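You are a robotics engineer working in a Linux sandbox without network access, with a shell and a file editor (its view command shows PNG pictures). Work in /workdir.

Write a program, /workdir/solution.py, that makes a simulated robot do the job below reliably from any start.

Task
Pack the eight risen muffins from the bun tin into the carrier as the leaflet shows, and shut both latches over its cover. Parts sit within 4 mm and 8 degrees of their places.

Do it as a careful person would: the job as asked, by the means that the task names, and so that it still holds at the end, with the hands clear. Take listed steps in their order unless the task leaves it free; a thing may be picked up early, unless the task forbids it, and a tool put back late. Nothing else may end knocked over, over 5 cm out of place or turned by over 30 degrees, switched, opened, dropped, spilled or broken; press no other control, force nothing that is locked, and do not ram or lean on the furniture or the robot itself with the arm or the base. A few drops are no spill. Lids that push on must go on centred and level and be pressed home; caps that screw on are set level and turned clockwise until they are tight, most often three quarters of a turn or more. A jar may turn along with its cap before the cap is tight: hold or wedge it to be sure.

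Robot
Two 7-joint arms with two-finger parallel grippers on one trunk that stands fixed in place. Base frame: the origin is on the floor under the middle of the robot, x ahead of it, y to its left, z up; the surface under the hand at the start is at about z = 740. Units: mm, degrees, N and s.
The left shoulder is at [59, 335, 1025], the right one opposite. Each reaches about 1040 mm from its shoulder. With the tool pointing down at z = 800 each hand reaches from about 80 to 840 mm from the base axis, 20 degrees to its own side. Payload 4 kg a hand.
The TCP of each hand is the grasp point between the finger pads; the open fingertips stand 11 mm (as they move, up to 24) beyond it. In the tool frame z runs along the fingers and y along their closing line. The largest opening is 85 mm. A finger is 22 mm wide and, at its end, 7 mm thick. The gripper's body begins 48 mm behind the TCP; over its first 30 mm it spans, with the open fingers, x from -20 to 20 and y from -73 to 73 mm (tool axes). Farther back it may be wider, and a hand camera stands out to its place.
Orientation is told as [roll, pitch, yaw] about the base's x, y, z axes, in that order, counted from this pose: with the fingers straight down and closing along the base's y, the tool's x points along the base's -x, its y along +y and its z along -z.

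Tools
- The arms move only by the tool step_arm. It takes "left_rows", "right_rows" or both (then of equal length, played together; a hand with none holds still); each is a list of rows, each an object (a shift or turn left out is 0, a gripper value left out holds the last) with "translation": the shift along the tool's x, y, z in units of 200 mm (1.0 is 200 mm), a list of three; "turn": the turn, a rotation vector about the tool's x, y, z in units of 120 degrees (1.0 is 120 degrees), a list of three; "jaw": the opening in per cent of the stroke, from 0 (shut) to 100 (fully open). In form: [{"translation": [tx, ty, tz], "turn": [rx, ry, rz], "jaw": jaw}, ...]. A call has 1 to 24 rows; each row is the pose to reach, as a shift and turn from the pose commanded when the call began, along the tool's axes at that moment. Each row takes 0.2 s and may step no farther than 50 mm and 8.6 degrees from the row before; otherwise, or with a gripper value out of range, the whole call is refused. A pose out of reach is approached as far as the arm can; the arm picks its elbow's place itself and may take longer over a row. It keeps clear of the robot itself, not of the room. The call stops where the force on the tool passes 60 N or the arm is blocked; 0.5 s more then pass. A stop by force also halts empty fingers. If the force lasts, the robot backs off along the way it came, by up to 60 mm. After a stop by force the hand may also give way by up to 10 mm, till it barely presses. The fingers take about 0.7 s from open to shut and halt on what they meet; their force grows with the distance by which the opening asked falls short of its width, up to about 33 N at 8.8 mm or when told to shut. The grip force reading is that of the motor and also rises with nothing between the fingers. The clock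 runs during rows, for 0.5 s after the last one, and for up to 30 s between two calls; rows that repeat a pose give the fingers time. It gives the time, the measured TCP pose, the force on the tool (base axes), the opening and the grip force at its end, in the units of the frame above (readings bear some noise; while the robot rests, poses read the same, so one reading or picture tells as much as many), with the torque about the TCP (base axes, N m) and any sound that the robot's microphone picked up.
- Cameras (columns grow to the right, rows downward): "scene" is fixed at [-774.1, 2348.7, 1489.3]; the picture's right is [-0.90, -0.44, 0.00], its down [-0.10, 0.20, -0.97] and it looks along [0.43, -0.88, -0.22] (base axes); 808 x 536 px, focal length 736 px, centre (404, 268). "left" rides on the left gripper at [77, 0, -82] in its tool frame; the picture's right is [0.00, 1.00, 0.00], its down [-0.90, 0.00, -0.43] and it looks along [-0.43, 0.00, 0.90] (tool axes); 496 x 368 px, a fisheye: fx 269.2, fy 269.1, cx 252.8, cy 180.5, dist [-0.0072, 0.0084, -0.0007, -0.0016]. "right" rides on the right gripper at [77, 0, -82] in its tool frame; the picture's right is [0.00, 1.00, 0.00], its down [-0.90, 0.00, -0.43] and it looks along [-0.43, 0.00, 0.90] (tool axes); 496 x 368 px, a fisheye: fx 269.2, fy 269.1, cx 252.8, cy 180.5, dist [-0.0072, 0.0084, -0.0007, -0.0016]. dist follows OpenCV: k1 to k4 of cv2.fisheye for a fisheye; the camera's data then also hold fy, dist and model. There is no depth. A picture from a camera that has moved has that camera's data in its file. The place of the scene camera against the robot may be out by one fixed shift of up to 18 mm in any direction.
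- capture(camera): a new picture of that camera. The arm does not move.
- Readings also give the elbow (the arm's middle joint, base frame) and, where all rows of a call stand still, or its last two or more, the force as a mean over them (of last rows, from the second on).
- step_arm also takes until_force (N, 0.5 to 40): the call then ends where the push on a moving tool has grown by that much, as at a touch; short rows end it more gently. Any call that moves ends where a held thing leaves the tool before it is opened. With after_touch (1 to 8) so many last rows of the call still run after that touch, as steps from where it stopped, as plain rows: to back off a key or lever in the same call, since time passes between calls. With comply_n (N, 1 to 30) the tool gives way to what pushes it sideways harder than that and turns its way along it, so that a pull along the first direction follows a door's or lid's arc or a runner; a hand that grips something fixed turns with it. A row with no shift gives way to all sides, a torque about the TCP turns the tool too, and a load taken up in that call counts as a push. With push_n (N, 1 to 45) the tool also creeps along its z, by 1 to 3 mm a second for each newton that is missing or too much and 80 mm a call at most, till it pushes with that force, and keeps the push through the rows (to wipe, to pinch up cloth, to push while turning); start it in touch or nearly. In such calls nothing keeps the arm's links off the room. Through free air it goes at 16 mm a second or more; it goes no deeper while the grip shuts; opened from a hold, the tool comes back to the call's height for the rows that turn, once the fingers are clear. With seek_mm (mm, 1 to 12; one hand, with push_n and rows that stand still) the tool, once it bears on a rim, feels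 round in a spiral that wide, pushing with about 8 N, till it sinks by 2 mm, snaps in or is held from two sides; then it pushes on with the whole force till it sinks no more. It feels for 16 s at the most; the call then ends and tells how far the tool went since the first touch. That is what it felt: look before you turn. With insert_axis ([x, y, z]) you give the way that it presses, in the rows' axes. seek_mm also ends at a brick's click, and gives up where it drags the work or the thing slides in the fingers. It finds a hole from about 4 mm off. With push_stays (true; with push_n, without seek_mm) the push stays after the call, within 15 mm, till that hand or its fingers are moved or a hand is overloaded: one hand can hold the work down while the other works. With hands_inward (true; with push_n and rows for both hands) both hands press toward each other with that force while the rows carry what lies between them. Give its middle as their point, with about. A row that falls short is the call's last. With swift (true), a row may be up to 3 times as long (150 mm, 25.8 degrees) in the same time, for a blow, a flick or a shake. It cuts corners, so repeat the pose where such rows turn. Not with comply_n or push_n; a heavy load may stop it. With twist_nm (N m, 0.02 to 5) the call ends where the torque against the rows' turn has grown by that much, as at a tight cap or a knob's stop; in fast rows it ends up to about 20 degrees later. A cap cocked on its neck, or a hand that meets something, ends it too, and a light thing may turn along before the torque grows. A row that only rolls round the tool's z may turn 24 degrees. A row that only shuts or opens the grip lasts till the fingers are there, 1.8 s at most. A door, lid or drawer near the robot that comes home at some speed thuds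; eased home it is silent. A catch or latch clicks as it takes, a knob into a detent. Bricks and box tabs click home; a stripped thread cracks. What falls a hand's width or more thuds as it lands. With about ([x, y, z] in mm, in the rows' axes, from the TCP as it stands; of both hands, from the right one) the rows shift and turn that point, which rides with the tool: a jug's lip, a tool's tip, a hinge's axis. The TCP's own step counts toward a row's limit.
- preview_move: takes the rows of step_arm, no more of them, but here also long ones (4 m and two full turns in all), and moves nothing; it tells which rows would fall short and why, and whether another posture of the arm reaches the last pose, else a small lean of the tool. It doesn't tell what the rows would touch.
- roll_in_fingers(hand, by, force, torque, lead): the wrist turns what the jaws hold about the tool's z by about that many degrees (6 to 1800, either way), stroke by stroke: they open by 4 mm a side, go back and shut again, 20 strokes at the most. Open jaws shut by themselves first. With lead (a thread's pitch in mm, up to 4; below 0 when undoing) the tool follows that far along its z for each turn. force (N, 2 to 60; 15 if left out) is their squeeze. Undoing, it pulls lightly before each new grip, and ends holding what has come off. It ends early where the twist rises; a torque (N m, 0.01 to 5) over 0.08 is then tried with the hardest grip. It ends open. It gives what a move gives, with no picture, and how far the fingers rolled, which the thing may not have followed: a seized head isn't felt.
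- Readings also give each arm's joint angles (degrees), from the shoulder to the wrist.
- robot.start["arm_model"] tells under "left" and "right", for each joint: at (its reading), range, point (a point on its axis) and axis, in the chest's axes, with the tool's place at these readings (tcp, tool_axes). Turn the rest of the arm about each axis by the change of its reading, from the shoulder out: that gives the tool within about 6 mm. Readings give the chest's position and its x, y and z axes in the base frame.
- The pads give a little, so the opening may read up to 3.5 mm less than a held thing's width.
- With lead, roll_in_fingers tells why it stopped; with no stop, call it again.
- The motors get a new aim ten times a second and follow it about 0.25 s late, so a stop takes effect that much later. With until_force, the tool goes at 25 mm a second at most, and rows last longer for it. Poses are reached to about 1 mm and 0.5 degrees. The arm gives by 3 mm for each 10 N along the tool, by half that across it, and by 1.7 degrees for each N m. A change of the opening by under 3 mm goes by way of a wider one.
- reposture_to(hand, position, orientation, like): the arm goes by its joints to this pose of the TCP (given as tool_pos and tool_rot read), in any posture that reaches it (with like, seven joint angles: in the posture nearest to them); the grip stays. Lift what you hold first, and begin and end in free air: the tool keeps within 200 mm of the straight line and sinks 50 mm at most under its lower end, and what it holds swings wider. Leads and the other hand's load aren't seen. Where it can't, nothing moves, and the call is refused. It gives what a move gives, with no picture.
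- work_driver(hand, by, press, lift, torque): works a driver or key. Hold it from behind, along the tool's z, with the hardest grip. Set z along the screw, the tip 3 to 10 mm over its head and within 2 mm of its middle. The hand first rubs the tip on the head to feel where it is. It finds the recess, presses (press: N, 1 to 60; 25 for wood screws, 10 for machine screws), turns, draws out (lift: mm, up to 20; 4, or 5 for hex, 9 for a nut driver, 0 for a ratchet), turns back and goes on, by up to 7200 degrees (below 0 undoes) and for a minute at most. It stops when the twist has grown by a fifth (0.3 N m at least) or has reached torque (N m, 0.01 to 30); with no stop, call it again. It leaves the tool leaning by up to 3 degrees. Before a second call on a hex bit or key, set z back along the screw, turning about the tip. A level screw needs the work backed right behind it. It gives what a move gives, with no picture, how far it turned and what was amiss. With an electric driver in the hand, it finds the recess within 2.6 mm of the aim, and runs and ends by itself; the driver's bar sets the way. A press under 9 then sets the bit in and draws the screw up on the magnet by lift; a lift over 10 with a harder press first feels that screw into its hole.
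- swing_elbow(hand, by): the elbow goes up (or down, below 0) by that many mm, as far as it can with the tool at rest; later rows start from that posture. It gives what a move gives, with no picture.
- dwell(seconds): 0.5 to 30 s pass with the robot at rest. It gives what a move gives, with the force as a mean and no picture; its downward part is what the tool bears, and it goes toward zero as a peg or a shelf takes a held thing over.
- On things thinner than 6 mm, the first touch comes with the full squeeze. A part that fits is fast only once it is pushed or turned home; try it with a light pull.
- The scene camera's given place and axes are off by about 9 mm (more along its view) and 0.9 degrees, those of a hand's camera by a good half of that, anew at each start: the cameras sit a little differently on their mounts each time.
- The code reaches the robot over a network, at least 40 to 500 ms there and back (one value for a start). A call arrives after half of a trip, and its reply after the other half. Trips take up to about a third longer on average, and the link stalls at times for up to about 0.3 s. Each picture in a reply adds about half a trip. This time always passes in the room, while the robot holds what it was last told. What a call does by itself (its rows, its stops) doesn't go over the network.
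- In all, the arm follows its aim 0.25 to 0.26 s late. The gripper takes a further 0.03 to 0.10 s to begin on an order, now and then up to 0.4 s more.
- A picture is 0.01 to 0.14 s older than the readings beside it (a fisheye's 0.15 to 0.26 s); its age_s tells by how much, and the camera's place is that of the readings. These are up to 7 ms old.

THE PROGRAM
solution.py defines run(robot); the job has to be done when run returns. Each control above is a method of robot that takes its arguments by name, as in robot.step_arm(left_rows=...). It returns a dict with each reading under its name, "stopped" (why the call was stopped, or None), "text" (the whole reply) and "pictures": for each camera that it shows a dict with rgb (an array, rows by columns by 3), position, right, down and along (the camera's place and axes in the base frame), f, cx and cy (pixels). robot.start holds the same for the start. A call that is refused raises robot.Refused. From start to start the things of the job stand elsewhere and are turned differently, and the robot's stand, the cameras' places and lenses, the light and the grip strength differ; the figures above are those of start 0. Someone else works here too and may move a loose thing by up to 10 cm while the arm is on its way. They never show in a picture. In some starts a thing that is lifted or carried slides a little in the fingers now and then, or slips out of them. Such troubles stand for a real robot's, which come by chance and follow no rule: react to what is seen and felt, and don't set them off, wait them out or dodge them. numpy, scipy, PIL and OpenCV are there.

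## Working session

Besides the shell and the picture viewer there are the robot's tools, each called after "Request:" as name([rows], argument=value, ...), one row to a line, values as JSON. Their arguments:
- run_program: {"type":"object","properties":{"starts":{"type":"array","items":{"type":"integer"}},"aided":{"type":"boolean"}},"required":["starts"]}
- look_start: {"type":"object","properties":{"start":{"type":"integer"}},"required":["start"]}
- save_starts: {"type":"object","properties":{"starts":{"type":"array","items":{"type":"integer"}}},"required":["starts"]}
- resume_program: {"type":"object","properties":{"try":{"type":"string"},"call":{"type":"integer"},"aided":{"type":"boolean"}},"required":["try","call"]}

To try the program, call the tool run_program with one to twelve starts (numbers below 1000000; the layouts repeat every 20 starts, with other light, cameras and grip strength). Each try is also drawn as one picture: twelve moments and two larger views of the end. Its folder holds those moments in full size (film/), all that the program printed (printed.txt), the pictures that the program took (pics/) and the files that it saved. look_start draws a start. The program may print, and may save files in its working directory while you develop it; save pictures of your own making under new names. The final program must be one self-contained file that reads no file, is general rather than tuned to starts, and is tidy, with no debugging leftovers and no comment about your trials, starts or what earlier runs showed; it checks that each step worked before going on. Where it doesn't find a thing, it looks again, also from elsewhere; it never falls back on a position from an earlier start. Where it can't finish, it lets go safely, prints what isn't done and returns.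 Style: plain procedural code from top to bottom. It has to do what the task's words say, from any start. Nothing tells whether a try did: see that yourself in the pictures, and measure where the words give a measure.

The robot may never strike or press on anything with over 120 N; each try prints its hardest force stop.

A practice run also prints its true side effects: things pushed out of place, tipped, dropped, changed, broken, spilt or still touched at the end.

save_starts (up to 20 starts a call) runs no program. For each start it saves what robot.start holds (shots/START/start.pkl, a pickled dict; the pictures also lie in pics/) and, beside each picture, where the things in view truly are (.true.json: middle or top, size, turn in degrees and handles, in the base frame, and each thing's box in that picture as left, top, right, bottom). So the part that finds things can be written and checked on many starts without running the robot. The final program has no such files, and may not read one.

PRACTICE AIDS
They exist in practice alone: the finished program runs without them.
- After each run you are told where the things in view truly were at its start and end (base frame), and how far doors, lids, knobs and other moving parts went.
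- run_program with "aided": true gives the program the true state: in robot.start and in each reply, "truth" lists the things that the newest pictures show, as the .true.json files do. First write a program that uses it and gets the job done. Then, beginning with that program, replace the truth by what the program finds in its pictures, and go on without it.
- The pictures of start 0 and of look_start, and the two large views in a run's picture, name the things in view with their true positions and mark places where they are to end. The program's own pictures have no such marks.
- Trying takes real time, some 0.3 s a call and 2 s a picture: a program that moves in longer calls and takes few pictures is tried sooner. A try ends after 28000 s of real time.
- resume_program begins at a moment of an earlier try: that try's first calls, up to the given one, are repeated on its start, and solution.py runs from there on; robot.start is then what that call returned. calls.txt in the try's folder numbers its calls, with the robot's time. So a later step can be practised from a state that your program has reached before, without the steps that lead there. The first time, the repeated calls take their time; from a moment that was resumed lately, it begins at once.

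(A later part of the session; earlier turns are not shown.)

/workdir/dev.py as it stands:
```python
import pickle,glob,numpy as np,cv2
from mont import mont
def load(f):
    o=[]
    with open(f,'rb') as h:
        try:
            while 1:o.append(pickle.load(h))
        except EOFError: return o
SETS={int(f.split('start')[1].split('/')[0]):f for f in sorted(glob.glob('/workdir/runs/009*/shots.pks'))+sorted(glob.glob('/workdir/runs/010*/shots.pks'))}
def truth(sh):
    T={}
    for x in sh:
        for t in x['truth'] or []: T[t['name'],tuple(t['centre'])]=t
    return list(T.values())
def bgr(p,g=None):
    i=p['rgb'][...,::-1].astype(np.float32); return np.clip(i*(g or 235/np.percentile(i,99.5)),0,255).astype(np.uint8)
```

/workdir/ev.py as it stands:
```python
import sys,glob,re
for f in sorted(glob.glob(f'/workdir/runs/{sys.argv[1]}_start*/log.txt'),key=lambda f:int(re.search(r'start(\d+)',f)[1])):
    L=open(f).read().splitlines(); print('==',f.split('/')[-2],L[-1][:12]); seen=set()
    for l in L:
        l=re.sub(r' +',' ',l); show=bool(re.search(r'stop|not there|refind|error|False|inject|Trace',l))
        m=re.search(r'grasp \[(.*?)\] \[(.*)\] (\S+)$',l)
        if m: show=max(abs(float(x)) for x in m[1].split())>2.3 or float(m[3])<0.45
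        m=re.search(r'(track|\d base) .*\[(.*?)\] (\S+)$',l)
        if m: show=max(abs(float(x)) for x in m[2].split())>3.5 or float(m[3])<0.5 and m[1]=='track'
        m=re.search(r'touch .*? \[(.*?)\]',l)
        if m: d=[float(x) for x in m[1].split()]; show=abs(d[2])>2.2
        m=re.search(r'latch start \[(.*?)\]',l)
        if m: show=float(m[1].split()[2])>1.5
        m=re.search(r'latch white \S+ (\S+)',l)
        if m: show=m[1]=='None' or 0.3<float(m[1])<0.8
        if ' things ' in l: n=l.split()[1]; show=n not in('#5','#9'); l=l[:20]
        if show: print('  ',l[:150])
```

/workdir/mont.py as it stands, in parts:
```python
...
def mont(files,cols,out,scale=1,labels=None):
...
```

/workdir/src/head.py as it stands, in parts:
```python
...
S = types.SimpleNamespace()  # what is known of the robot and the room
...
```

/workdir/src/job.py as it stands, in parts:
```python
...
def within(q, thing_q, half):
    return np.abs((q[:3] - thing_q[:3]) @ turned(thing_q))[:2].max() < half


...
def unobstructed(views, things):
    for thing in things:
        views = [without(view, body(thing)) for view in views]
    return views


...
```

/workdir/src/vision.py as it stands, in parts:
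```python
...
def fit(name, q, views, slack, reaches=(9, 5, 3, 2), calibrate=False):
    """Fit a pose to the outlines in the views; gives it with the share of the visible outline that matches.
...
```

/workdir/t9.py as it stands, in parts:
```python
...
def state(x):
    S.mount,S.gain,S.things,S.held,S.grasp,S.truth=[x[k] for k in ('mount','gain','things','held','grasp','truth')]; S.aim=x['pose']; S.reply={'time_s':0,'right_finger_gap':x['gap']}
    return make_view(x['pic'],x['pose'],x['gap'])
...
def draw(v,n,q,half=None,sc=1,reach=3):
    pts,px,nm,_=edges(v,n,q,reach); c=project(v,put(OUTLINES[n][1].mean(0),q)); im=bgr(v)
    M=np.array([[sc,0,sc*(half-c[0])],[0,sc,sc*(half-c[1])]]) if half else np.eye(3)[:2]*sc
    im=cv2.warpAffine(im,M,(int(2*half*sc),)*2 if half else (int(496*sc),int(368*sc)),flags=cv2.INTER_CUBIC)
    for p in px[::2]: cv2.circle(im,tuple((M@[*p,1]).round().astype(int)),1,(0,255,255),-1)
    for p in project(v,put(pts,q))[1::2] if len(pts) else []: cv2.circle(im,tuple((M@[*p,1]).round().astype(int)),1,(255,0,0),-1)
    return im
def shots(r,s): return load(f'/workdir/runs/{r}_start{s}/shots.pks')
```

Request:
run_program(starts=[103,105,108,109,111,112,113,115,116,120,127,138])

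```text
start 103: the program ran to its end; ended at 617 s after 341 calls; force stops 0; side effects: none; picture: runs/021_start103/film.png
truly, at the start (base frame, mm): carrier base middle [461.0, -198.0, 751.0], turned -94.0 degrees; flat deck middle [298.0, -408.0, 756.0], turned -89.0 degrees; legged deck middle [488.0, -405.0, 779.0], turned -91.0 degrees; small red muffin middle [281.0, -125.0, 756.0], turned 15.0 degrees; small yellow muffin middle [370.0, 188.0, 759.0], turned 40.0 degrees; small red muffin middle [537.0, -17.0, 756.0], turned -114.0 degrees; small yellow muffin middle [565.0, 201.0, 756.0], turned -86.0 degrees; small green muffin middle [498.0, 293.0, 756.0], turned 155.0 degrees; small pink muffin middle [297.0, 42.0, 759.0], turned 78.0 degrees; small green muffin middle [388.0, -35.0, 756.0], turned -98.0 degrees; small pink muffin middle [325.0, 306.0, 756.0], turned -111.0 degrees; carrier cover middle [447.0, -621.0, 801.0], turned -162.0 degrees; carrier right latch middle [452.0, -312.0, 755.0], turned to 65.0 degrees (shut 0.0, open 65.0); sunken muffin middle [370.0, 115.0, 755.0], turned 12.0 degrees; bun tin middle [370.0, 115.0, 748.0], turned -90.0 degrees; carrier left latch middle [470.0, -84.0, 755.0], turned to 65.0 degrees (shut 0.0, open 65.0)
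truly, at the end (base frame, mm): carrier base middle [461.0, -197.0, 751.0], turned -94.0 degrees; flat deck middle [460.0, -197.0, 760.0], turned -4.0 degrees; legged deck middle [461.0, -197.0, 786.0], turned -94.0 degrees; small red muffin middle [424.0, -153.0, 763.0], turned -4.0 degrees; small yellow muffin middle [417.0, -232.0, 763.0], turned -13.0 degrees; small red muffin middle [497.0, -239.0, 763.0], turned -133.0 degrees; small yellow muffin middle [503.0, -160.0, 763.0], turned -105.0 degrees; small green muffin middle [498.0, -240.0, 812.0], turned 137.0 degrees; small pink muffin middle [419.0, -234.0, 812.0], turned 29.0 degrees; small green muffin middle [424.0, -154.0, 812.0], turned -131.0 degrees; small pink muffin middle [504.0, -160.0, 812.0], turned -153.0 degrees; carrier cover middle [461.0, -197.0, 817.0], turned -94.0 degrees; carrier right latch middle [453.0, -296.0, 763.0], turned to 0.1 degrees (shut 0.0, open 65.0); carrier left latch middle [469.0, -98.0, 763.0], turned to 0.0 degrees (shut 0.0, open 65.0); carrier leaflet middle [703.0, -122.0, 873.0], turned -93.0 degrees; folded blue t-shirt middle [542.0, 521.0, 771.0], turned -89.0 degrees
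truly, parts that move: carrier right latch turns from 0 (shut) to 65 (open) degrees: 65 at the start, 0.1 to 65 on the way, 0.1 at the end; carrier left latch turns from 0 (shut) to 65 (open) degrees: 65 at the start, 0 to 65 on the way, 0 at the end
Done: the muffins are packed and both latches are shut.

start 105: the program ran to its end; ended at 517 s after 302 calls; force stops 0; side effects: none; picture: runs/021_start105/film.png
truly, at the start (base frame, mm): carrier base middle [507.0, -204.0, 751.0], turned -59.0 degrees; flat deck middle [389.0, -518.0, 756.0], turned -102.0 degrees; legged deck middle [600.0, -526.0, 779.0], turned -99.0 degrees; small red muffin middle [443.0, 233.0, 756.0], turned -156.0 degrees; small yellow muffin middle [332.0, 251.0, 756.0], turned -123.0 degrees; small red muffin middle [493.0, -8.0, 759.0], turned 31.0 degrees; small yellow muffin middle [493.0, 65.0, 759.0], turned 106.0 degrees; small green muffin middle [347.0, 138.0, 759.0], turned -7.0 degrees; small pink muffin middle [347.0, -8.0, 759.0], turned 78.0 degrees; small green muffin middle [581.0, 74.0, 756.0], turned 49.0 degrees; small pink muffin middle [671.0, 201.0, 756.0], turned -77.0 degrees; carrier cover middle [383.0, -743.0, 801.0], turned 88.0 degrees; carrier left latch middle [448.0, -105.0, 755.0], turned to 65.0 degrees (shut 0.0, open 65.0); sunken muffin middle [420.0, 65.0, 755.0], turned 12.0 degrees; bun tin middle [420.0, 65.0, 748.0], turned -90.0 degrees; carrier right latch middle [566.0, -303.0, 755.0], turned to 65.0 degrees (shut 0.0, open 65.0)
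truly, at the end (base frame, mm): carrier base middle [508.0, -206.0, 751.0], turned -59.0 degrees; flat deck middle [508.0, -207.0, 760.0], turned -59.0 degrees; legged deck middle [508.0, -206.0, 786.0], turned -59.0 degrees; small red muffin middle [563.0, -221.0, 763.0], turned 160.0 degrees; small yellow muffin middle [522.0, -152.0, 763.0], turned -167.0 degrees; small red muffin middle [454.0, -193.0, 763.0], turned 17.0 degrees; small yellow muffin middle [495.0, -261.0, 763.0], turned 46.0 degrees; small green muffin middle [563.0, -219.0, 812.0], turned -50.0 degrees; small pink muffin middle [494.0, -260.0, 812.0], turned 47.0 degrees; small green muffin middle [453.0, -192.0, 812.0], turned 20.0 degrees; small pink muffin middle [522.0, -152.0, 812.0], turned -62.0 degrees; carrier cover middle [507.0, -206.0, 817.0], turned 121.0 degrees; carrier right latch middle [559.0, -291.0, 763.0], turned to 0.1 degrees (shut 0.0, open 65.0); carrier leaflet middle [769.0, -172.0, 873.0], turned -89.0 degrees; carrier left latch middle [457.0, -120.0, 763.0], turned to 0.0 degrees (shut 0.0, open 65.0)
truly, parts that move: carrier left latch turns from 0 (shut) to 65 (open) degrees: 65 at the start, 0 to 65 on the way, 0 at the end; carrier right latch turns from 0 (shut) to 65 (open) degrees: 65 at the start, 0.1 to 65 on the way, 0.1 at the end
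Done: the muffins are packed and both latches are shut.

start 108: the program ran to its end; ended at 647 s after 390 calls; force stops 0; side effects: none; picture: runs/021_start108/film.png
truly, at the start (base frame, mm): carrier base middle [490.0, -117.0, 751.0], turned -96.0 degrees; flat deck middle [353.0, -359.0, 756.0], turned -9.0 degrees; legged deck middle [560.0, -353.0, 779.0], turned -102.0 degrees; small red muffin middle [347.0, 165.0, 759.0], turned -35.0 degrees; small yellow muffin middle [549.0, 329.0, 756.0], turned -145.0 degrees; small red muffin middle [316.0, -23.0, 756.0], turned -173.0 degrees; small yellow muffin middle [493.0, 165.0, 759.0], turned 106.0 degrees; small green muffin middle [347.0, 238.0, 759.0], turned -7.0 degrees; small pink muffin middle [327.0, 346.0, 756.0], turned 22.0 degrees; small green muffin middle [420.0, 92.0, 759.0], turned 125.0 degrees; small pink muffin middle [674.0, 183.0, 756.0], turned 159.0 degrees; carrier cover middle [503.0, -636.0, 801.0], turned -165.0 degrees; carrier right latch middle [479.0, -231.0, 755.0], turned to 65.0 degrees (shut 0.0, open 65.0); sunken muffin middle [420.0, 165.0, 755.0], turned 12.0 degrees; bun tin middle [420.0, 165.0, 748.0], turned -90.0 degrees; folded blue t-shirt middle [592.0, 571.0, 771.0], turned -89.0 degrees
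truly, at the end (base frame, mm): carrier base middle [489.0, -115.0, 751.0], turned -96.0 degrees; flat deck middle [489.0, -115.0, 760.0], turned -6.0 degrees; legged deck middle [489.0, -115.0, 786.0], turned -96.0 degrees; small red muffin middle [523.0, -159.0, 763.0], turned -39.0 degrees; small yellow muffin middle [533.0, -80.0, 763.0], turned 180.0 degrees; small red muffin middle [453.0, -71.0, 763.0], turned 165.0 degrees; small yellow muffin middle [445.0, -150.0, 763.0], turned 99.0 degrees; small green muffin middle [526.0, -158.0, 812.0], turned -58.0 degrees; small pink muffin middle [533.0, -80.0, 812.0], turned -14.0 degrees; small green muffin middle [455.0, -71.0, 812.0], turned 104.0 degrees; small pink muffin middle [447.0, -151.0, 812.0], turned 168.0 degrees; carrier cover middle [490.0, -116.0, 817.0], turned -96.0 degrees; carrier right latch middle [479.0, -213.0, 763.0], turned to 0.1 degrees (shut 0.0, open 65.0); carrier left latch middle [500.0, -16.0, 763.0], turned to 0.0 degrees (shut 0.0, open 65.0); carrier leaflet middle [765.0, -108.0, 873.0], turned -90.0 degrees; folded blue t-shirt middle [592.0, 571.0, 771.0], turned -89.0 degrees
truly, parts that move: carrier right latch turns from 0 (shut) to 65 (open) degrees: 65 at the start, 0.1 to 65 on the way, 0.1 at the end; carrier left latch turns from 0 (shut) to 65 (open) degrees: 65 at the start, 0 to 65 on the way, 0 at the end
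Done: the muffins are packed and both latches are shut.

start 109: the program ran to its end; ended at 504 s after 302 calls; force stops 0; side effects: none; picture: runs/021_start109/film.png
truly, at the start (base frame, mm): carrier base middle [462.0, -164.0, 751.0], turned -98.0 degrees; flat deck middle [290.0, -395.0, 756.0], turned -87.0 degrees; legged deck middle [502.0, -384.0, 779.0], turned -93.0 degrees; small red muffin middle [297.0, 115.0, 759.0], turned -35.0 degrees; small yellow muffin middle [354.0, 313.0, 756.0], turned -89.0 degrees; small red muffin middle [297.0, -83.0, 756.0], turned 73.0 degrees; small yellow muffin middle [530.0, 67.0, 756.0], turned 86.0 degrees; small green muffin middle [297.0, 188.0, 759.0], turned -7.0 degrees; small pink muffin middle [249.0, 282.0, 756.0], turned -23.0 degrees; small green muffin middle [370.0, 42.0, 759.0], turned 125.0 degrees; small pink muffin middle [543.0, 167.0, 756.0], turned -160.0 degrees; carrier cover middle [415.0, -593.0, 801.0], turned -177.0 degrees; sunken muffin middle [370.0, 115.0, 755.0], turned 12.0 degrees; bun tin middle [370.0, 115.0, 748.0], turned -90.0 degrees; carrier left latch middle [477.0, -51.0, 755.0], turned to 65.0 degrees (shut 0.0, open 65.0); carrier right latch middle [447.0, -278.0, 755.0], turned to 65.0 degrees (shut 0.0, open 65.0)
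truly, at the end (base frame, mm): carrier base middle [463.0, -163.0, 751.0], turned -97.0 degrees; flat deck middle [463.0, -163.0, 760.0], turned -8.0 degrees; legged deck middle [463.0, -163.0, 786.0], turned -8.0 degrees; small red muffin middle [496.0, -208.0, 763.0], turned -42.0 degrees; small yellow muffin middle [508.0, -129.0, 763.0], turned -127.0 degrees; small red muffin middle [429.0, -118.0, 763.0], turned 50.0 degrees; small yellow muffin middle [418.0, -197.0, 763.0], turned 94.0 degrees; small green muffin middle [497.0, -208.0, 812.0], turned -60.0 degrees; small pink muffin middle [507.0, -129.0, 812.0], turned -76.0 degrees; small green muffin middle [429.0, -118.0, 812.0], turned 102.0 degrees; small pink muffin middle [418.0, -198.0, 812.0], turned 179.0 degrees; carrier cover middle [463.0, -162.0, 817.0], turned -97.0 degrees; carrier right latch middle [450.0, -262.0, 763.0], turned to 0.1 degrees (shut 0.0, open 65.0); carrier left latch middle [475.0, -65.0, 763.0], turned to 0.0 degrees (shut 0.0, open 65.0); carrier leaflet middle [695.0, -64.0, 873.0], turned -89.0 degrees; folded blue t-shirt middle [542.0, 521.0, 771.0], turned -89.0 degrees
truly, parts that move: carrier left latch turns from 0 (shut) to 65 (open) degrees: 65 at the start, 0 to 65 on the way, 0 at the end; carrier right latch turns from 0 (shut) to 65 (open) degrees: 65 at the start, 0.1 to 65 on the way, 0.1 at the end
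Done: the muffins are packed and both latches are shut.

start 111: the program ran to its end; ended at 640 s after 340 calls; force stops 0; side effects: none; picture: runs/021_start111/film.png
truly, at the start (base frame, mm): carrier base middle [432.0, -122.0, 751.0], turned 84.0 degrees; flat deck middle [335.0, -353.0, 756.0], turned -88.0 degrees; legged deck middle [536.0, -345.0, 779.0], turned -89.0 degrees; small red muffin middle [347.0, 165.0, 759.0], turned -35.0 degrees; small yellow muffin middle [464.0, 350.0, 756.0], turned 40.0 degrees; small red muffin middle [614.0, 141.0, 756.0], turned -11.0 degrees; small yellow muffin middle [493.0, 165.0, 759.0], turned 106.0 degrees; small green muffin middle [285.0, 346.0, 756.0], turned 153.0 degrees; small pink muffin middle [347.0, 92.0, 759.0], turned 78.0 degrees; small green muffin middle [575.0, 44.0, 756.0], turned 71.0 degrees; small pink muffin middle [591.0, 241.0, 756.0], turned 158.0 degrees; carrier cover middle [514.0, -593.0, 801.0], turned 123.0 degrees; sunken muffin middle [420.0, 165.0, 755.0], turned 12.0 degrees; bun tin middle [420.0, 165.0, 748.0], turned -90.0 degrees; carrier left latch middle [420.0, -236.0, 755.0], turned to 65.0 degrees (shut 0.0, open 65.0); carrier leaflet middle [770.0, -137.0, 873.0], turned -97.0 degrees
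truly, at the end (base frame, mm): carrier base middle [432.0, -123.0, 751.0], turned 84.0 degrees; flat deck middle [432.0, -123.0, 760.0], turned -6.0 degrees; legged deck middle [433.0, -123.0, 786.0], turned -6.0 degrees; small red muffin middle [396.0, -80.0, 763.0], turned -44.0 degrees; small yellow muffin middle [475.0, -89.0, 763.0], turned 23.0 degrees; small red muffin middle [468.0, -166.0, 763.0], turned -32.0 degrees; small yellow muffin middle [389.0, -159.0, 763.0], turned 97.0 degrees; small green muffin middle [469.0, -167.0, 812.0], turned 101.0 degrees; small pink muffin middle [388.0, -158.0, 812.0], turned 42.0 degrees; small green muffin middle [397.0, -79.0, 812.0], turned 79.0 degrees; small pink muffin middle [477.0, -88.0, 812.0], turned 137.0 degrees; carrier cover middle [431.0, -124.0, 817.0], turned -96.0 degrees; carrier left latch middle [421.0, -222.0, 763.0], turned to 0.1 degrees (shut 0.0, open 65.0); carrier right latch middle [442.0, -24.0, 763.0], turned to 0.0 degrees (shut 0.0, open 65.0); carrier leaflet middle [770.0, -137.0, 873.0], turned -97.0 degrees; folded blue t-shirt middle [592.0, 571.0, 771.0], turned -89.0 degrees
truly, parts that move: carrier left latch turns from 0 (shut) to 65 (open) degrees: 65 at the start, 0.1 to 65 on the way, 0.1 at the end; carrier right latch turns from 0 (shut) to 65 (open) degrees: 65 at the start, 0 to 65 on the way, 0 at the end
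Done: the muffins are packed and both latches are shut.

start 112: the program ran to its end; ended at 529 s after 301 calls; force stops 0; side effects: none; picture: runs/021_start112/film.png
truly, at the start (base frame, mm): carrier base middle [471.0, -267.0, 751.0], turned 28.0 degrees; flat deck middle [411.0, -506.0, 756.0], turned -93.0 degrees; legged deck middle [592.0, -503.0, 779.0], turned -90.0 degrees; small red muffin middle [448.0, 188.0, 756.0], turned -66.0 degrees; small yellow muffin middle [340.0, 211.0, 756.0], turned -125.0 degrees; small red muffin middle [682.0, 77.0, 756.0], turned 61.0 degrees; small yellow muffin middle [630.0, -36.0, 756.0], turned 20.0 degrees; small green muffin middle [397.0, 88.0, 759.0], turned -7.0 degrees; small pink muffin middle [397.0, -58.0, 759.0], turned 78.0 degrees; small green muffin middle [470.0, -58.0, 759.0], turned 125.0 degrees; small pink muffin middle [665.0, 169.0, 756.0], turned -53.0 degrees; carrier cover middle [458.0, -733.0, 801.0], turned 28.0 degrees; sunken muffin middle [470.0, 15.0, 755.0], turned 12.0 degrees; bun tin middle [470.0, 15.0, 748.0], turned -90.0 degrees; carrier right latch middle [572.0, -213.0, 755.0], turned to 65.0 degrees (shut 0.0, open 65.0); carrier left latch middle [370.0, -322.0, 755.0], turned to 65.0 degrees (shut 0.0, open 65.0)
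truly, at the end (base frame, mm): carrier base middle [472.0, -267.0, 751.0], turned 28.0 degrees; flat deck middle [472.0, -267.0, 760.0], turned -62.0 degrees; legged deck middle [472.0, -268.0, 786.0], turned -62.0 degrees; small red muffin middle [456.0, -321.0, 763.0], turned -115.0 degrees; small yellow muffin middle [526.0, -283.0, 763.0], turned -172.0 degrees; small red muffin middle [488.0, -214.0, 763.0], turned 60.0 degrees; small yellow muffin middle [417.0, -251.0, 763.0], turned 3.0 degrees; small green muffin middle [457.0, -322.0, 812.0], turned -52.0 degrees; small pink muffin middle [418.0, -252.0, 812.0], turned 46.0 degrees; small green muffin middle [489.0, -213.0, 812.0], turned 107.0 degrees; small pink muffin middle [526.0, -284.0, 812.0], turned -98.0 degrees; carrier cover middle [471.0, -268.0, 817.0], turned 28.0 degrees; carrier left latch middle [384.0, -314.0, 763.0], turned to 0.1 degrees (shut 0.0, open 65.0); carrier right latch middle [559.0, -220.0, 763.0], turned to 0.0 degrees (shut 0.0, open 65.0)
truly, parts that move: carrier right latch turns from 0 (shut) to 65 (open) degrees: 65 at the start, 0 to 65 on the way, 0 at the end; carrier left latch turns from 0 (shut) to 65 (open) degrees: 65 at the start, 0.1 to 65 on the way, 0.1 at the end
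Done: the muffins are packed and both latches are shut.

start 113: the program ran to its end; ended at 545 s after 304 calls; force stops 0; side effects: none; picture: runs/021_start113/film.png
truly, at the start (base frame, mm): carrier base middle [443.0, -123.0, 751.0], turned -103.0 degrees; flat deck middle [300.0, -363.0, 756.0], turned -89.0 degrees; legged deck middle [505.0, -403.0, 779.0], turned -10.0 degrees; small red muffin middle [297.0, 165.0, 759.0], turned -35.0 degrees; small yellow muffin middle [278.0, 20.0, 756.0], turned -89.0 degrees; small red muffin middle [577.0, 202.0, 756.0], turned 4.0 degrees; small yellow muffin middle [530.0, 58.0, 756.0], turned -55.0 degrees; small green muffin middle [352.0, 336.0, 756.0], turned 178.0 degrees; small pink muffin middle [271.0, -57.0, 756.0], turned 172.0 degrees; small green muffin middle [370.0, 92.0, 759.0], turned 125.0 degrees; small pink muffin middle [529.0, 325.0, 756.0], turned -152.0 degrees; carrier cover middle [375.0, -637.0, 801.0], turned -108.0 degrees; carrier leaflet middle [713.0, -194.0, 873.0], turned -89.0 degrees; carrier right latch middle [418.0, -234.0, 755.0], turned to 65.0 degrees (shut 0.0, open 65.0); carrier left latch middle [469.0, -11.0, 755.0], turned to 65.0 degrees (shut 0.0, open 65.0); sunken muffin middle [370.0, 165.0, 755.0], turned 12.0 degrees
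truly, at the end (base frame, mm): carrier base middle [444.0, -120.0, 751.0], turned -103.0 degrees; flat deck middle [443.0, -118.0, 760.0], turned -13.0 degrees; legged deck middle [444.0, -118.0, 786.0], turned 77.0 degrees; small red muffin middle [413.0, -72.0, 763.0], turned -64.0 degrees; small yellow muffin middle [491.0, -89.0, 763.0], turned -132.0 degrees; small red muffin middle [471.0, -166.0, 763.0], turned -24.0 degrees; small yellow muffin middle [396.0, -148.0, 763.0], turned -53.0 degrees; small green muffin middle [474.0, -165.0, 812.0], turned 134.0 degrees; small pink muffin middle [398.0, -148.0, 812.0], turned 143.0 degrees; small green muffin middle [414.0, -70.0, 812.0], turned 96.0 degrees; small pink muffin middle [490.0, -87.0, 812.0], turned 179.0 degrees; carrier cover middle [444.0, -120.0, 817.0], turned -103.0 degrees; carrier right latch middle [421.0, -217.0, 763.0], turned to 0.1 degrees (shut 0.0, open 65.0); carrier left latch middle [467.0, -23.0, 763.0], turned to 0.0 degrees (shut 0.0, open 65.0); carrier leaflet middle [713.0, -194.0, 873.0], turned -89.0 degrees; folded blue t-shirt middle [542.0, 571.0, 771.0], turned -89.0 degrees
truly, parts that move: carrier right latch turns from 0 (shut) to 65 (open) degrees: 65 at the start, 0.1 to 65 on the way, 0.1 at the end; carrier left latch turns from 0 (shut) to 65 (open) degrees: 65 at the start, -0 to 65 on the way, 0 at the end
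Done: the muffins are packed and both latches are shut.

start 115: the program ran to its end; ended at 574 s after 300 calls; force stops 0; side effects: none; picture: runs/021_start115/film.png
truly, at the start (base frame, mm): carrier base middle [505.0, -161.0, 751.0], turned -93.0 degrees; flat deck middle [397.0, -384.0, 756.0], turned -80.0 degrees; legged deck middle [605.0, -377.0, 779.0], turned 99.0 degrees; small red muffin middle [397.0, 115.0, 759.0], turned -35.0 degrees; small yellow muffin middle [351.0, 299.0, 756.0], turned -10.0 degrees; small red muffin middle [639.0, 49.0, 756.0], turned -173.0 degrees; small yellow muffin middle [335.0, -64.0, 756.0], turned -21.0 degrees; small green muffin middle [656.0, 161.0, 756.0], turned -120.0 degrees; small pink muffin middle [670.0, -62.0, 756.0], turned -96.0 degrees; small green muffin middle [470.0, 42.0, 759.0], turned 125.0 degrees; small pink muffin middle [474.0, 287.0, 756.0], turned -9.0 degrees; carrier cover middle [495.0, -640.0, 801.0], turned 164.0 degrees; sunken muffin middle [470.0, 115.0, 755.0], turned 12.0 degrees; bun tin middle [470.0, 115.0, 748.0], turned -90.0 degrees; carrier right latch middle [499.0, -276.0, 755.0], turned to 65.0 degrees (shut 0.0, open 65.0); carrier left latch middle [510.0, -47.0, 755.0], turned to 65.0 degrees (shut 0.0, open 65.0)
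truly, at the end (base frame, mm): carrier base middle [505.0, -160.0, 751.0], turned -93.0 degrees; flat deck middle [505.0, -161.0, 760.0], turned -3.0 degrees; legged deck middle [506.0, -162.0, 786.0], turned 87.0 degrees; small red muffin middle [543.0, -203.0, 763.0], turned -38.0 degrees; small yellow muffin middle [547.0, -123.0, 763.0], turned -59.0 degrees; small red muffin middle [467.0, -119.0, 763.0], turned -175.0 degrees; small yellow muffin middle [464.0, -199.0, 763.0], turned -54.0 degrees; small green muffin middle [543.0, -204.0, 812.0], turned -152.0 degrees; small pink muffin middle [465.0, -200.0, 812.0], turned -83.0 degrees; small green muffin middle [467.0, -121.0, 812.0], turned 107.0 degrees; small pink muffin middle [547.0, -124.0, 812.0], turned -41.0 degrees; carrier cover middle [506.0, -161.0, 817.0], turned -93.0 degrees; carrier right latch middle [500.0, -260.0, 763.0], turned to 0.1 degrees (shut 0.0, open 65.0); carrier left latch middle [510.0, -61.0, 763.0], turned to 0.0 degrees (shut 0.0, open 65.0); carrier leaflet middle [813.0, -72.0, 873.0], turned -90.0 degrees
truly, parts that move: carrier right latch turns from 0 (shut) to 65 (open) degrees: 65 at the start, 0.1 to 65 on the way, 0.1 at the end; carrier left latch turns from 0 (shut) to 65 (open) degrees: 65 at the start, 0 to 65 on the way, 0 at the end
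Done: the muffins are packed and both latches are shut.

start 116: the program ran to its end; ended at 644 s after 307 calls; force stops 0; side effects: none; picture: runs/021_start116/film.png
truly, at the start (base frame, mm): carrier base middle [456.0, -141.0, 751.0], turned 179.0 degrees; flat deck middle [280.0, -365.0, 756.0], turned -90.0 degrees; legged deck middle [478.0, -355.0, 779.0], turned -90.0 degrees; small red muffin middle [541.0, 72.0, 756.0], turned -107.0 degrees; small yellow muffin middle [370.0, 238.0, 759.0], turned 40.0 degrees; small red muffin middle [450.0, 12.0, 756.0], turned -26.0 degrees; small yellow muffin middle [272.0, -63.0, 756.0], turned 0.0 degrees; small green muffin middle [523.0, 163.0, 756.0], turned 6.0 degrees; small pink muffin middle [269.0, 24.0, 756.0], turned 107.0 degrees; small green muffin middle [326.0, 348.0, 756.0], turned 69.0 degrees; small pink muffin middle [509.0, 323.0, 756.0], turned 25.0 degrees; carrier cover middle [400.0, -598.0, 801.0], turned 31.0 degrees; carrier left latch middle [570.0, -142.0, 755.0], turned to 65.0 degrees (shut 0.0, open 65.0); carrier leaflet middle [718.0, -160.0, 873.0], turned -93.0 degrees; carrier right latch middle [341.0, -139.0, 755.0], turned to 65.0 degrees (shut 0.0, open 65.0); sunken muffin middle [370.0, 165.0, 755.0], turned 12.0 degrees
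truly, at the end (base frame, mm): carrier base middle [457.0, -141.0, 751.0], turned 179.0 degrees; flat deck middle [457.0, -141.0, 760.0], turned -91.0 degrees; legged deck middle [458.0, -142.0, 786.0], turned -91.0 degrees; small red muffin middle [416.0, -179.0, 763.0], turned -124.0 degrees; small yellow muffin middle [495.0, -182.0, 763.0], turned -6.0 degrees; small red muffin middle [498.0, -102.0, 763.0], turned -58.0 degrees; small yellow muffin middle [418.0, -101.0, 763.0], turned -15.0 degrees; small green muffin middle [499.0, -103.0, 812.0], turned 34.0 degrees; small pink muffin middle [419.0, -101.0, 812.0], turned 77.0 degrees; small green muffin middle [418.0, -182.0, 812.0], turned 23.0 degrees; small pink muffin middle [497.0, -183.0, 812.0], turned -20.0 degrees; carrier cover middle [458.0, -142.0, 817.0], turned -1.0 degrees; carrier right latch middle [358.0, -140.0, 763.0], turned to 0.1 degrees (shut 0.0, open 65.0); carrier left latch middle [557.0, -142.0, 763.0], turned to 0.0 degrees (shut 0.0, open 65.0); carrier leaflet middle [718.0, -160.0, 873.0], turned -93.0 degrees; folded blue t-shirt middle [542.0, 571.0, 771.0], turned -89.0 degrees
truly, parts that move: carrier left latch turns from 0 (shut) to 65 (open) degrees: 65 at the start, 0 to 65 on the way, 0 at the end; carrier right latch turns from 0 (shut) to 65 (open) degrees: 65 at the start, 0.1 to 65 on the way, 0.1 at the end
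Done: the muffins are packed and both latches are shut.

start 120: the program ran to its end; ended at 662 s after 336 calls; force stops 0; side effects: none; picture: runs/021_start120/film.png
truly, at the start (base frame, mm): carrier base middle [439.0, -152.0, 751.0], turned 81.0 degrees; flat deck middle [280.0, -431.0, 756.0], turned -91.0 degrees; legged deck middle [479.0, -392.0, 779.0], turned -86.0 degrees; small red muffin middle [297.0, 115.0, 759.0], turned -35.0 degrees; small yellow muffin middle [247.0, 286.0, 756.0], turned 131.0 degrees; small red muffin middle [271.0, -271.0, 756.0], turned 150.0 degrees; small yellow muffin middle [443.0, 115.0, 759.0], turned 106.0 degrees; small green muffin middle [604.0, 178.0, 756.0], turned -168.0 degrees; small pink muffin middle [277.0, -62.0, 756.0], turned -160.0 degrees; small green muffin middle [527.0, 59.0, 756.0], turned -77.0 degrees; small pink muffin middle [455.0, 277.0, 756.0], turned 122.0 degrees; carrier cover middle [421.0, -671.0, 801.0], turned 131.0 degrees; carrier left latch middle [421.0, -265.0, 755.0], turned to 65.0 degrees (shut 0.0, open 65.0); carrier leaflet middle [705.0, -110.0, 873.0], turned -95.0 degrees; carrier right latch middle [458.0, -39.0, 755.0], turned to 65.0 degrees (shut 0.0, open 65.0); sunken muffin middle [370.0, 115.0, 755.0], turned 12.0 degrees
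truly, at the end (base frame, mm): carrier base middle [439.0, -152.0, 751.0], turned 81.0 degrees; flat deck middle [440.0, -153.0, 760.0], turned -9.0 degrees; legged deck middle [440.0, -152.0, 786.0], turned -9.0 degrees; small red muffin middle [473.0, -199.0, 763.0], turned -44.0 degrees; small yellow muffin middle [486.0, -120.0, 763.0], turned 77.0 degrees; small red muffin middle [406.0, -108.0, 763.0], turned 170.0 degrees; small yellow muffin middle [394.0, -185.0, 763.0], turned 96.0 degrees; small green muffin middle [473.0, -198.0, 812.0], turned -134.0 degrees; small pink muffin middle [395.0, -185.0, 812.0], turned 176.0 degrees; small green muffin middle [407.0, -106.0, 812.0], turned -70.0 degrees; small pink muffin middle [485.0, -119.0, 812.0], turned 82.0 degrees; carrier cover middle [440.0, -153.0, 817.0], turned -99.0 degrees; carrier left latch middle [423.0, -250.0, 763.0], turned to 0.1 degrees (shut 0.0, open 65.0); carrier right latch middle [456.0, -54.0, 763.0], turned to 0.0 degrees (shut 0.0, open 65.0); carrier leaflet middle [705.0, -110.0, 873.0], turned -95.0 degrees; folded blue t-shirt middle [542.0, 521.0, 771.0], turned -89.0 degrees
truly, parts that move: carrier left latch turns from 0 (shut) to 65 (open) degrees: 65 at the start, 0.1 to 65 on the way, 0.1 at the end; carrier right latch turns from 0 (shut) to 65 (open) degrees: 65 at the start, 0 to 65 on the way, 0 at the end
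Done: the muffins are packed and both latches are shut.

start 127: the program ran to its end; ended at 537 s after 300 calls; force stops 0; side effects: none; picture: runs/021_start127/film.png
truly, at the start (base frame, mm): carrier base middle [349.0, -271.0, 751.0], turned 18.0 degrees; flat deck middle [311.0, -511.0, 756.0], turned -92.0 degrees; legged deck middle [488.0, -504.0, 779.0], turned -93.0 degrees; small red muffin middle [483.0, 184.0, 756.0], turned -83.0 degrees; small yellow muffin middle [535.0, -46.0, 756.0], turned 79.0 degrees; small red muffin middle [443.0, -58.0, 759.0], turned 31.0 degrees; small yellow muffin middle [403.0, 208.0, 756.0], turned -176.0 degrees; small green muffin middle [311.0, 167.0, 756.0], turned 60.0 degrees; small pink muffin middle [297.0, -58.0, 759.0], turned 78.0 degrees; small green muffin middle [370.0, -58.0, 759.0], turned 125.0 degrees; small pink muffin middle [638.0, 17.0, 756.0], turned 7.0 degrees; carrier cover middle [417.0, -746.0, 801.0], turned 114.0 degrees; sunken muffin middle [370.0, 15.0, 755.0], turned 12.0 degrees; bun tin middle [370.0, 15.0, 748.0], turned -90.0 degrees; carrier right latch middle [458.0, -236.0, 755.0], turned to 65.0 degrees (shut 0.0, open 65.0); carrier leaflet middle [712.0, -377.0, 873.0], turned -89.0 degrees
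truly, at the end (base frame, mm): carrier base middle [348.0, -272.0, 751.0], turned 18.0 degrees; flat deck middle [348.0, -273.0, 760.0], turned -72.0 degrees; legged deck middle [348.0, -273.0, 786.0], turned -72.0 degrees; small red muffin middle [323.0, -323.0, 763.0], turned -144.0 degrees; small yellow muffin middle [298.0, -249.0, 763.0], turned 81.0 degrees; small red muffin middle [374.0, -223.0, 763.0], turned 50.0 degrees; small yellow muffin middle [398.0, -299.0, 763.0], turned 141.0 degrees; small green muffin middle [322.0, -322.0, 812.0], turned 18.0 degrees; small pink muffin middle [298.0, -248.0, 812.0], turned 96.0 degrees; small green muffin middle [373.0, -222.0, 812.0], turned 97.0 degrees; small pink muffin middle [398.0, -298.0, 812.0], turned -19.0 degrees; carrier cover middle [347.0, -273.0, 817.0], turned -162.0 degrees; carrier left latch middle [253.0, -302.0, 763.0], turned to 0.1 degrees (shut 0.0, open 65.0); carrier right latch middle [442.0, -241.0, 763.0], turned to 0.0 degrees (shut 0.0, open 65.0); folded blue t-shirt middle [542.0, 421.0, 771.0], turned -89.0 degrees
truly, parts that move: carrier right latch turns from 0 (shut) to 65 (open) degrees: 65 at the start, 0 to 65 on the way, 0 at the end; carrier left latch turns from 0 (shut) to 65 (open) degrees: 65 at the start, 0.1 to 65 on the way, 0.1 at the end
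Done: the muffins are packed and both latches are shut.

start 138: the program ran to its end; ended at 530 s after 301 calls; force stops 0; side effects: none; picture: runs/021_start138/film.png
truly, at the start (base frame, mm): carrier base middle [391.0, -266.0, 751.0], turned -163.0 degrees; flat deck middle [349.0, -489.0, 756.0], turned -95.0 degrees; legged deck middle [543.0, -486.0, 779.0], turned -87.0 degrees; small red muffin middle [347.0, 15.0, 759.0], turned -35.0 degrees; small yellow muffin middle [589.0, -52.0, 756.0], turned 120.0 degrees; small red muffin middle [581.0, 58.0, 756.0], turned -82.0 degrees; small yellow muffin middle [296.0, 195.0, 756.0], turned 44.0 degrees; small green muffin middle [347.0, 88.0, 759.0], turned -7.0 degrees; small pink muffin middle [588.0, -274.0, 756.0], turned 54.0 degrees; small green muffin middle [420.0, -58.0, 759.0], turned 125.0 degrees; small pink muffin middle [550.0, 198.0, 756.0], turned 149.0 degrees; carrier cover middle [441.0, -706.0, 801.0], turned 97.0 degrees; sunken muffin middle [420.0, 15.0, 755.0], turned 12.0 degrees; bun tin middle [420.0, 15.0, 748.0], turned -90.0 degrees; carrier left latch middle [500.0, -233.0, 755.0], turned to 65.0 degrees (shut 0.0, open 65.0); carrier right latch middle [281.0, -299.0, 755.0], turned to 65.0 degrees (shut 0.0, open 65.0)
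truly, at the end (base frame, mm): carrier base middle [390.0, -266.0, 751.0], turned -163.0 degrees; flat deck middle [390.0, -267.0, 760.0], turned -73.0 degrees; legged deck middle [390.0, -267.0, 786.0], turned -73.0 degrees; small red muffin middle [415.0, -217.0, 763.0], turned -18.0 degrees; small yellow muffin middle [340.0, -241.0, 763.0], turned 121.0 degrees; small red muffin middle [363.0, -316.0, 763.0], turned -127.0 degrees; small yellow muffin middle [440.0, -293.0, 763.0], turned -14.0 degrees; small green muffin middle [362.0, -316.0, 812.0], turned -50.0 degrees; small pink muffin middle [340.0, -240.0, 812.0], turned 72.0 degrees; small green muffin middle [416.0, -217.0, 812.0], turned 112.0 degrees; small pink muffin middle [439.0, -294.0, 812.0], turned 138.0 degrees; carrier cover middle [389.0, -267.0, 817.0], turned -163.0 degrees; carrier right latch middle [295.0, -295.0, 763.0], turned to 0.1 degrees (shut 0.0, open 65.0); carrier left latch middle [485.0, -237.0, 763.0], turned to 0.0 degrees (shut 0.0, open 65.0)
truly, parts that move: carrier left latch turns from 0 (shut) to 65 (open) degrees: 65 at the start, 0 to 65 on the way, 0 at the end; carrier right latch turns from 0 (shut) to 65 (open) degrees: 65 at the start, 0.1 to 65 on the way, 0.1 at the end
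Done: the muffins are packed and both latches are shut.
```

```bash
cd /workdir && python ev.py 021 | cut -c1-130 | grep -v things; grep -h propped runs/021*/log.txt; grep -E "inspect|latch|[0-9] base|calibrate" runs/021_start113/log.txt | cut -c1-110; tail -22 runs/021_start113/log.txt | grep track
```

```text
== 021_start103  614.5 #81 l
    437.9 #59 stop stopped in row 16 (right hand): the held thing left the tool; the commanded pose is now the measured one [ 455.
== 021_start105  515.4 #71 l
    474.5 #68 base [ 3.2 -5.7 -0.5] 0.04
== 021_start108  645.2 #93 l
    285.4 #43 grasp [ 1.4 -0.3 -4.1] [0. 0. 0.] 0.72
    288.2 #43 touch pink [-0.8 0. 3.8 -0.1 -0.1 -0.1] [0.1, 0.6, -0.3]
    298.6 #45 touch pink [-0.1 -0.2 3.8 0. 0.1 -0. ] [-0.2, 1.5, 1.1]
    308.9 #47 touch pink [ 1.3 1.7 3.9 0.1 -0. -0. ] [0.7, -0.6, 0.6]
    318.9 #49 touch pink [-0.3 -0.4 3.8 0. 0.1 -0. ] [-0.4, -0.1, 1.3]
    328.9 #51 touch pink [ 1.3 -0.7 3.7 0. 0.1 -0. ] [1.2, 1.0, 0.0]
    339.1 #53 touch pink [-0.3 1.3 3.7 0.1 0.1 -0. ] [-0.3, -0.6, 1.2]
== 021_start109  502.2 #71 l
== 021_start111  637.2 #81 l
    149.3 #19 touch yellow [-0.1 -0.3 2.4 0.1 0.2 0.1] [0.8, -0.5, 0.3]
    201.2 #25 stop stopped in row 7 (right hand): the held thing left the tool; the commanded pose is now the measured one [ 357.2
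== 021_start112  526.6 #71 l
    329.3 #46 grasp [-0.7 -0. 2.5] [0. 0. 0.] 0.70
== 021_start113  542.8 #71 l
    516.8 #69 latch start [ 1.6 -0.5 3.7 0.1 0.3 -0.3] [-0.7, -0.5, 0.4]
== 021_start115  571.0 #71 l
== 021_start116  640.6 #71 l
    310.5 #37 touch legged deck [-0.3 0.9 3.6 0.4 -0.2 -0.1] [-0.1, 0.2, 0.0]
== 021_start120  659.5 #81 l
    214.7 #26 track base [-0.7 -1.1 -0.1] 0.45
    219.8 #27 track base [-0.2 -0.4 -0. ] 0.40
    542.4 #70 grasp [0.5 0.5 5.6] [0. 0. 0.] 0.89
== 021_start127  535.1 #71 l
== 021_start138  527.6 #71 l
    419.9 #60 grasp [ 0.6 -0.6 3.4] [0. 0. 0.] 0.81
  69.4 #9 calibrate [ 443.6 -122.4  740.    76.7    0.     0. ] 0.89 [ 1.1 -1.3  1.3  0.  -0.3  0.1]
  69.4 #9 calibrate [ 443.7 -122.4  740.    77.     0.     0. ] [ 0.6 -1.4  1.4  0.1 -0.5  0.4]
 118.7 #15 inspect flat deck [-0.5 -0.8  0.2  0.1 -0.1 -0. ] 0.92 True
 245.1 #33 inspect yellow [-0.9  0.5 -0.2  0.   0.   0. ] 0.96 True
 245.1 #33 inspect yellow [ 1.   0.8 -0.5  0.   0.   0. ] 0.96 True
 245.1 #33 inspect red [-2.4  2.3  1.3  0.   0.   0. ] 0.91 True
 245.1 #33 inspect red [-0.1 -1.1  0.4  0.   0.   0. ] 0.92 True
 283.3 #39 inspect legged deck [ 0.5 -0.5  0.2 -0.1 -0.1  0.1] 0.99 True
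 416.1 #57 base [-0.2 -3.1 -0.3] 0.89
 416.1 #57 inspect pink [-1.4  2.  -0.5  0.   0.   0. ] 0.83 True
 416.1 #57 inspect pink [ 1.9  0.7 -0.3  0.   0.   0. ] 0.97 True
 416.1 #57 inspect green [0.6 1.7 0.7 0.  0.  0. ] 0.96 True
 416.1 #57 inspect green [0.1 0.6 0.3 0.  0.  0. ] 0.90 True
 459.3 #63 base [-0.1  0.   0.1] 0.03
 459.3 #63 inspect cover [ 0.3 -1.1 -0.8  0.6  0.   0. ] 0.78 True
 467.4 #65 base [-0.1  0.   0. ] 0.03
 467.4 #65 latch 1 [   0.    0. -103.   11.]
 473.4 #66 latch white 1 1.0
 482.8 #66 latch start [ 2.   0.3 -0.5  0.3 -0.1 -0. ] [0.4, -0.2, -0.5]
 488.2 #66 latch end 10 True [-0.3, 0.2, 0.0]
 499.4 #68 base [-0.1  0.1  0.1] 0.03
 499.4 #68 latch -1 [   0.    0. -283.   11.]
 507.7 #69 latch white -1 1.0
 516.8 #69 latch start [ 1.6 -0.5  3.7  0.1  0.3 -0.3] [-0.7, -0.5, 0.4]
 523.2 #69 latch end 8 True [0.2, 0.2, -0.1]
 535.0 #70 latch white 1 0.0
 542.8 #71 latch white -1 0.0
 437.7 #60 track legged deck [ 0.1 -0.2  0. ] 0.88
 443.8 #61 track legged deck [-0.1  0.   0. ] 0.87
 459.3 #63 track legged deck [ 0.   0.6 -0.1] 0.81
 467.4 #65 track legged deck [ 0.3 -0.4 -0. ] 0.81
 499.4 #68 track legged deck [-0.4 -0.3  0.1] 0.82
```

```bash
cd /workdir && sed -n '/inspect flat/,/ base \[-0.2/p' runs/021_start113/log.txt | grep -v grasp | cut -c1-110; echo; grep -h -E "[0-9] base \[" runs/02[01]*/log.txt | awk '$NF>0.6' | sed 's/.*base \[\(.*\)\].*/\1/' | awk '{printf "%.1f ", sqrt($1*$1+$2*$2)}' | tr ' ' '\n' | sort -n | tail -25 | tr '\n' ' '
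```

```text
 118.7 #15 inspect flat deck [-0.5 -0.8  0.2  0.1 -0.1 -0. ] 0.92 True
 127.4 #17 pick yellow (0, -150) [1.  1.7 0.  0.  0.  0. ] 0.99
 136.4 #18 track base [-0.3  0.2  0. ] 0.91
 140.8 #19 track base [-0.1 -0.1 -0. ] 0.91
 144.6 #19 touch yellow [ 1.4  0.4  0.3 -0.1 -0.  -0. ] [0.2, 0.3, -0.2]
 155.0 #21 pick yellow (0, -105) [-1.8 -0.7  0.   0.   0.   0. ] 1.00
 164.0 #22 track base [0.1 0.1 0. ] 0.87
 168.7 #23 track base [-0.  -0.2 -0. ] 0.80
 172.8 #23 touch yellow [ 0.   0.7  0.5  0.  -0.2 -0. ] [0.1, 0.4, 0.4]
 185.0 #25 pick red (0, -30) [-0.9  0.5  0.   0.   0.   0. ] 0.96
 194.2 #26 track base [ 0.5 -0.3  0.1] 0.88
 198.8 #27 track base [-0.2  0.1 -0.1] 0.79

0.3 0.4 0.4 0.5 0.5 0.7 0.7 0.8 0.9 0.9 0.9 1.0 1.1 1.1 1.1 1.1 1.2 1.2 1.3 1.3 1.5 1.7 2.8 2.9 3.1 
```

```bash
cd /workdir && sed -n '/#27 track/,/#57 inspect pink/p' runs/021_start113/log.txt | grep -v grasp | cut -c1-110; grep -E "[0-9] base \[" runs/02[01]*/log.txt | awk '$NF>0.6' | grep -E "\[.*[ -][23]\.[0-9].*\]"; cat > t13.py <<'EOF'
exec(open('t9.py').read())
X=shots('021',113); ims=[]
for idx in ((14,15),(32,33),(38,39),(56,57)):
    V=[state(X[i]) for i in idx]; q0=np.array([443.7,-122.4,740,77,0,0])
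    o=[t for t in S.things if t.name=='legged deck' and within(t.q,q0,50)]
    V2=unobstructed(V,o); q,s=fit('base',q0,V2,[4,4,0,2,0,0],(6,4,2)); print(idx,'base',q,s,[fit('base',q0,[v],[4,4,0,2,0,0],(6,4,2))[0][:2] for v in V2])
    n='legged deck' if idx[0]>35 else 'flat deck'; d,s=fit(n,q0+[0,0,6.7 if idx[0]>35 else 3.5,0,0,0],V,[4,4,0,2,0,0],(6,4,2)); print('   deck',d,s)
    if idx[0]>35: ims+=[draw(v,'base',q,130,1.8) for v in V2]
mont(ims,4,'v/a.png',1)
EOF
python t13.py
```

```text
 198.8 #27 track base [-0.2  0.1 -0.1] 0.79
 202.3 #27 touch red [-0.2 -1.   0.3  0.   0.   0.4] [0.0, 0.0, 0.0]
 213.8 #29 pick red (15, -120) [1.9 0.8 0.  0.  0.  0. ] 0.87
 223.6 #30 track base [-0.2  0.2 -0.1] 0.90
 228.1 #31 track base [-0.2 -0.   0.1] 0.87
 232.0 #31 touch red [-1.4  0.6  0.2 -0.2  0.2 -0. ] [0.8, -1.0, 0.6]
 245.1 #33 track base [ 0.2  0.1 -0. ] 0.91
 245.1 #33 inspect yellow [-0.9  0.5 -0.2  0.   0.   0. ] 0.96 True
 245.1 #33 inspect yellow [ 1.   0.8 -0.5  0.   0.   0. ] 0.96 True
 245.1 #33 inspect red [-2.4  2.3  1.3  0.   0.   0. ] 0.91 True
 245.1 #33 inspect red [-0.1 -1.1  0.4  0.   0.   0. ] 0.92 True
 252.5 #35 pick legged deck (0, -189) [ 0.1 -0.3  0.  -0.7  0.   0. ] 0.99
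 262.2 #36 track base [-0.2 -0.3 -0. ] 0.89
 266.8 #37 track base [ 0.2 -0.2  0. ] 0.90
 271.1 #37 touch legged deck [ 0.4 -0.2  0.1  0.1 -0.1 -0.2] [0.4, 0.1, 0.3]
 283.3 #39 track base [ 0.   0.5 -0.1] 0.86
 283.3 #39 inspect legged deck [ 0.5 -0.5  0.2 -0.1 -0.1  0.1] 0.99 True
 291.8 #41 pick pink (0, -120) [-2.4  0.   0.   0.   0.   0. ] 1.00
 301.0 #42 track legged deck [-0.1 -0.1  0.1] 0.83
 305.4 #43 track legged deck [-0.  -0.1  0. ] 0.93
 309.4 #43 touch pink [ 1.7 -0.9 -0.6  0.2  0.   0. ] [-0.2, 0.3, 0.3]
 322.0 #45 pick pink (25, -120) [0.5 1.2 0.  0.  0.  0. ] 0.99
 332.4 #46 track legged deck [ 0.3  0.5 -0.1] 0.89
 336.9 #47 track legged deck [ 0.  -0.3  0. ] 0.94
 340.6 #47 touch pink [-1.3  0.8 -0.5  0.  -0.   0.2] [0.0, 0.2, 0.0]
 352.4 #49 pick green (0, -120) [0.2 2.8 0.  0.  0.  0. ] 0.94
 361.5 #50 track legged deck [-0.1  1.3  0.4] 0.85
 366.2 #51 track legged deck [-0.4 -0.2 -0. ] 0.83
 370.1 #51 touch green [-0.   1.5 -0.4  0.   0.2  0.2] [0.6, 0.0, 2.2]
 382.9 #53 pick green (10, -105) [-4.1  3.   0.   0.   0.   0. ] 0.88
 394.4 #54 track legged deck [-0.5  1.7 -0.3] 0.95
 399.1 #55 track legged deck [-0.2  0.2 -0. ] 0.97
 403.0 #55 touch green [ 1.1 -0.2 -0.7  0.   0.1 -0.2] [0.7, 0.6, 1.0]
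 416.1 #57 track legged deck [1.  0.2 0.3] 0.98
 416.1 #57 base [-0.2 -3.1 -0.3] 0.89
 416.1 #57 inspect pink [-1.4  2.  -0.5  0.   0.   0. ] 0.83 True
runs/021_start108/log.txt: 526.1 #79 base [-2.1 -1.9 -0.2] 0.82
runs/021_start113/log.txt: 416.1 #57 base [-0.2 -3.1 -0.3] 0.89
(14, 15) base [ 443.7 -122.   740.    76.9    0.     0. ] 0.908695652173913 [array([ 443.6, -121.9]), array([ 443.8, -122.2])]
   deck [ 443.2 -122.8  743.5   77.     0.     0. ] 0.9278846153846154
(32, 33) base [ 443.5 -121.9  740.    76.9    0.     0. ] 0.908695652173913 [array([ 443.5, -121.8]), array([ 443.4, -121.9])]
   deck [ 443.2 -121.8  743.5   77.     0.     0. ] 0.5673076923076923
(38, 39) base [ 443.6 -121.9  740.    76.8    0.     0. ] 0.855072463768116 [array([ 443.5, -121.9]), array([ 443.5, -122.1])]
   deck [ 443.6 -123.1  746.7   76.7    0.     0. ] 0.9845360824742269
(56, 57) base [ 443.4 -121.7  740.    76.8    0.     0. ] 0.888 [array([ 443.6, -121.8]), array([ 443.5, -121.7])]
   deck [ 443.7 -119.9  746.7   77.1    0.     0. ] 0.826530612244898
```

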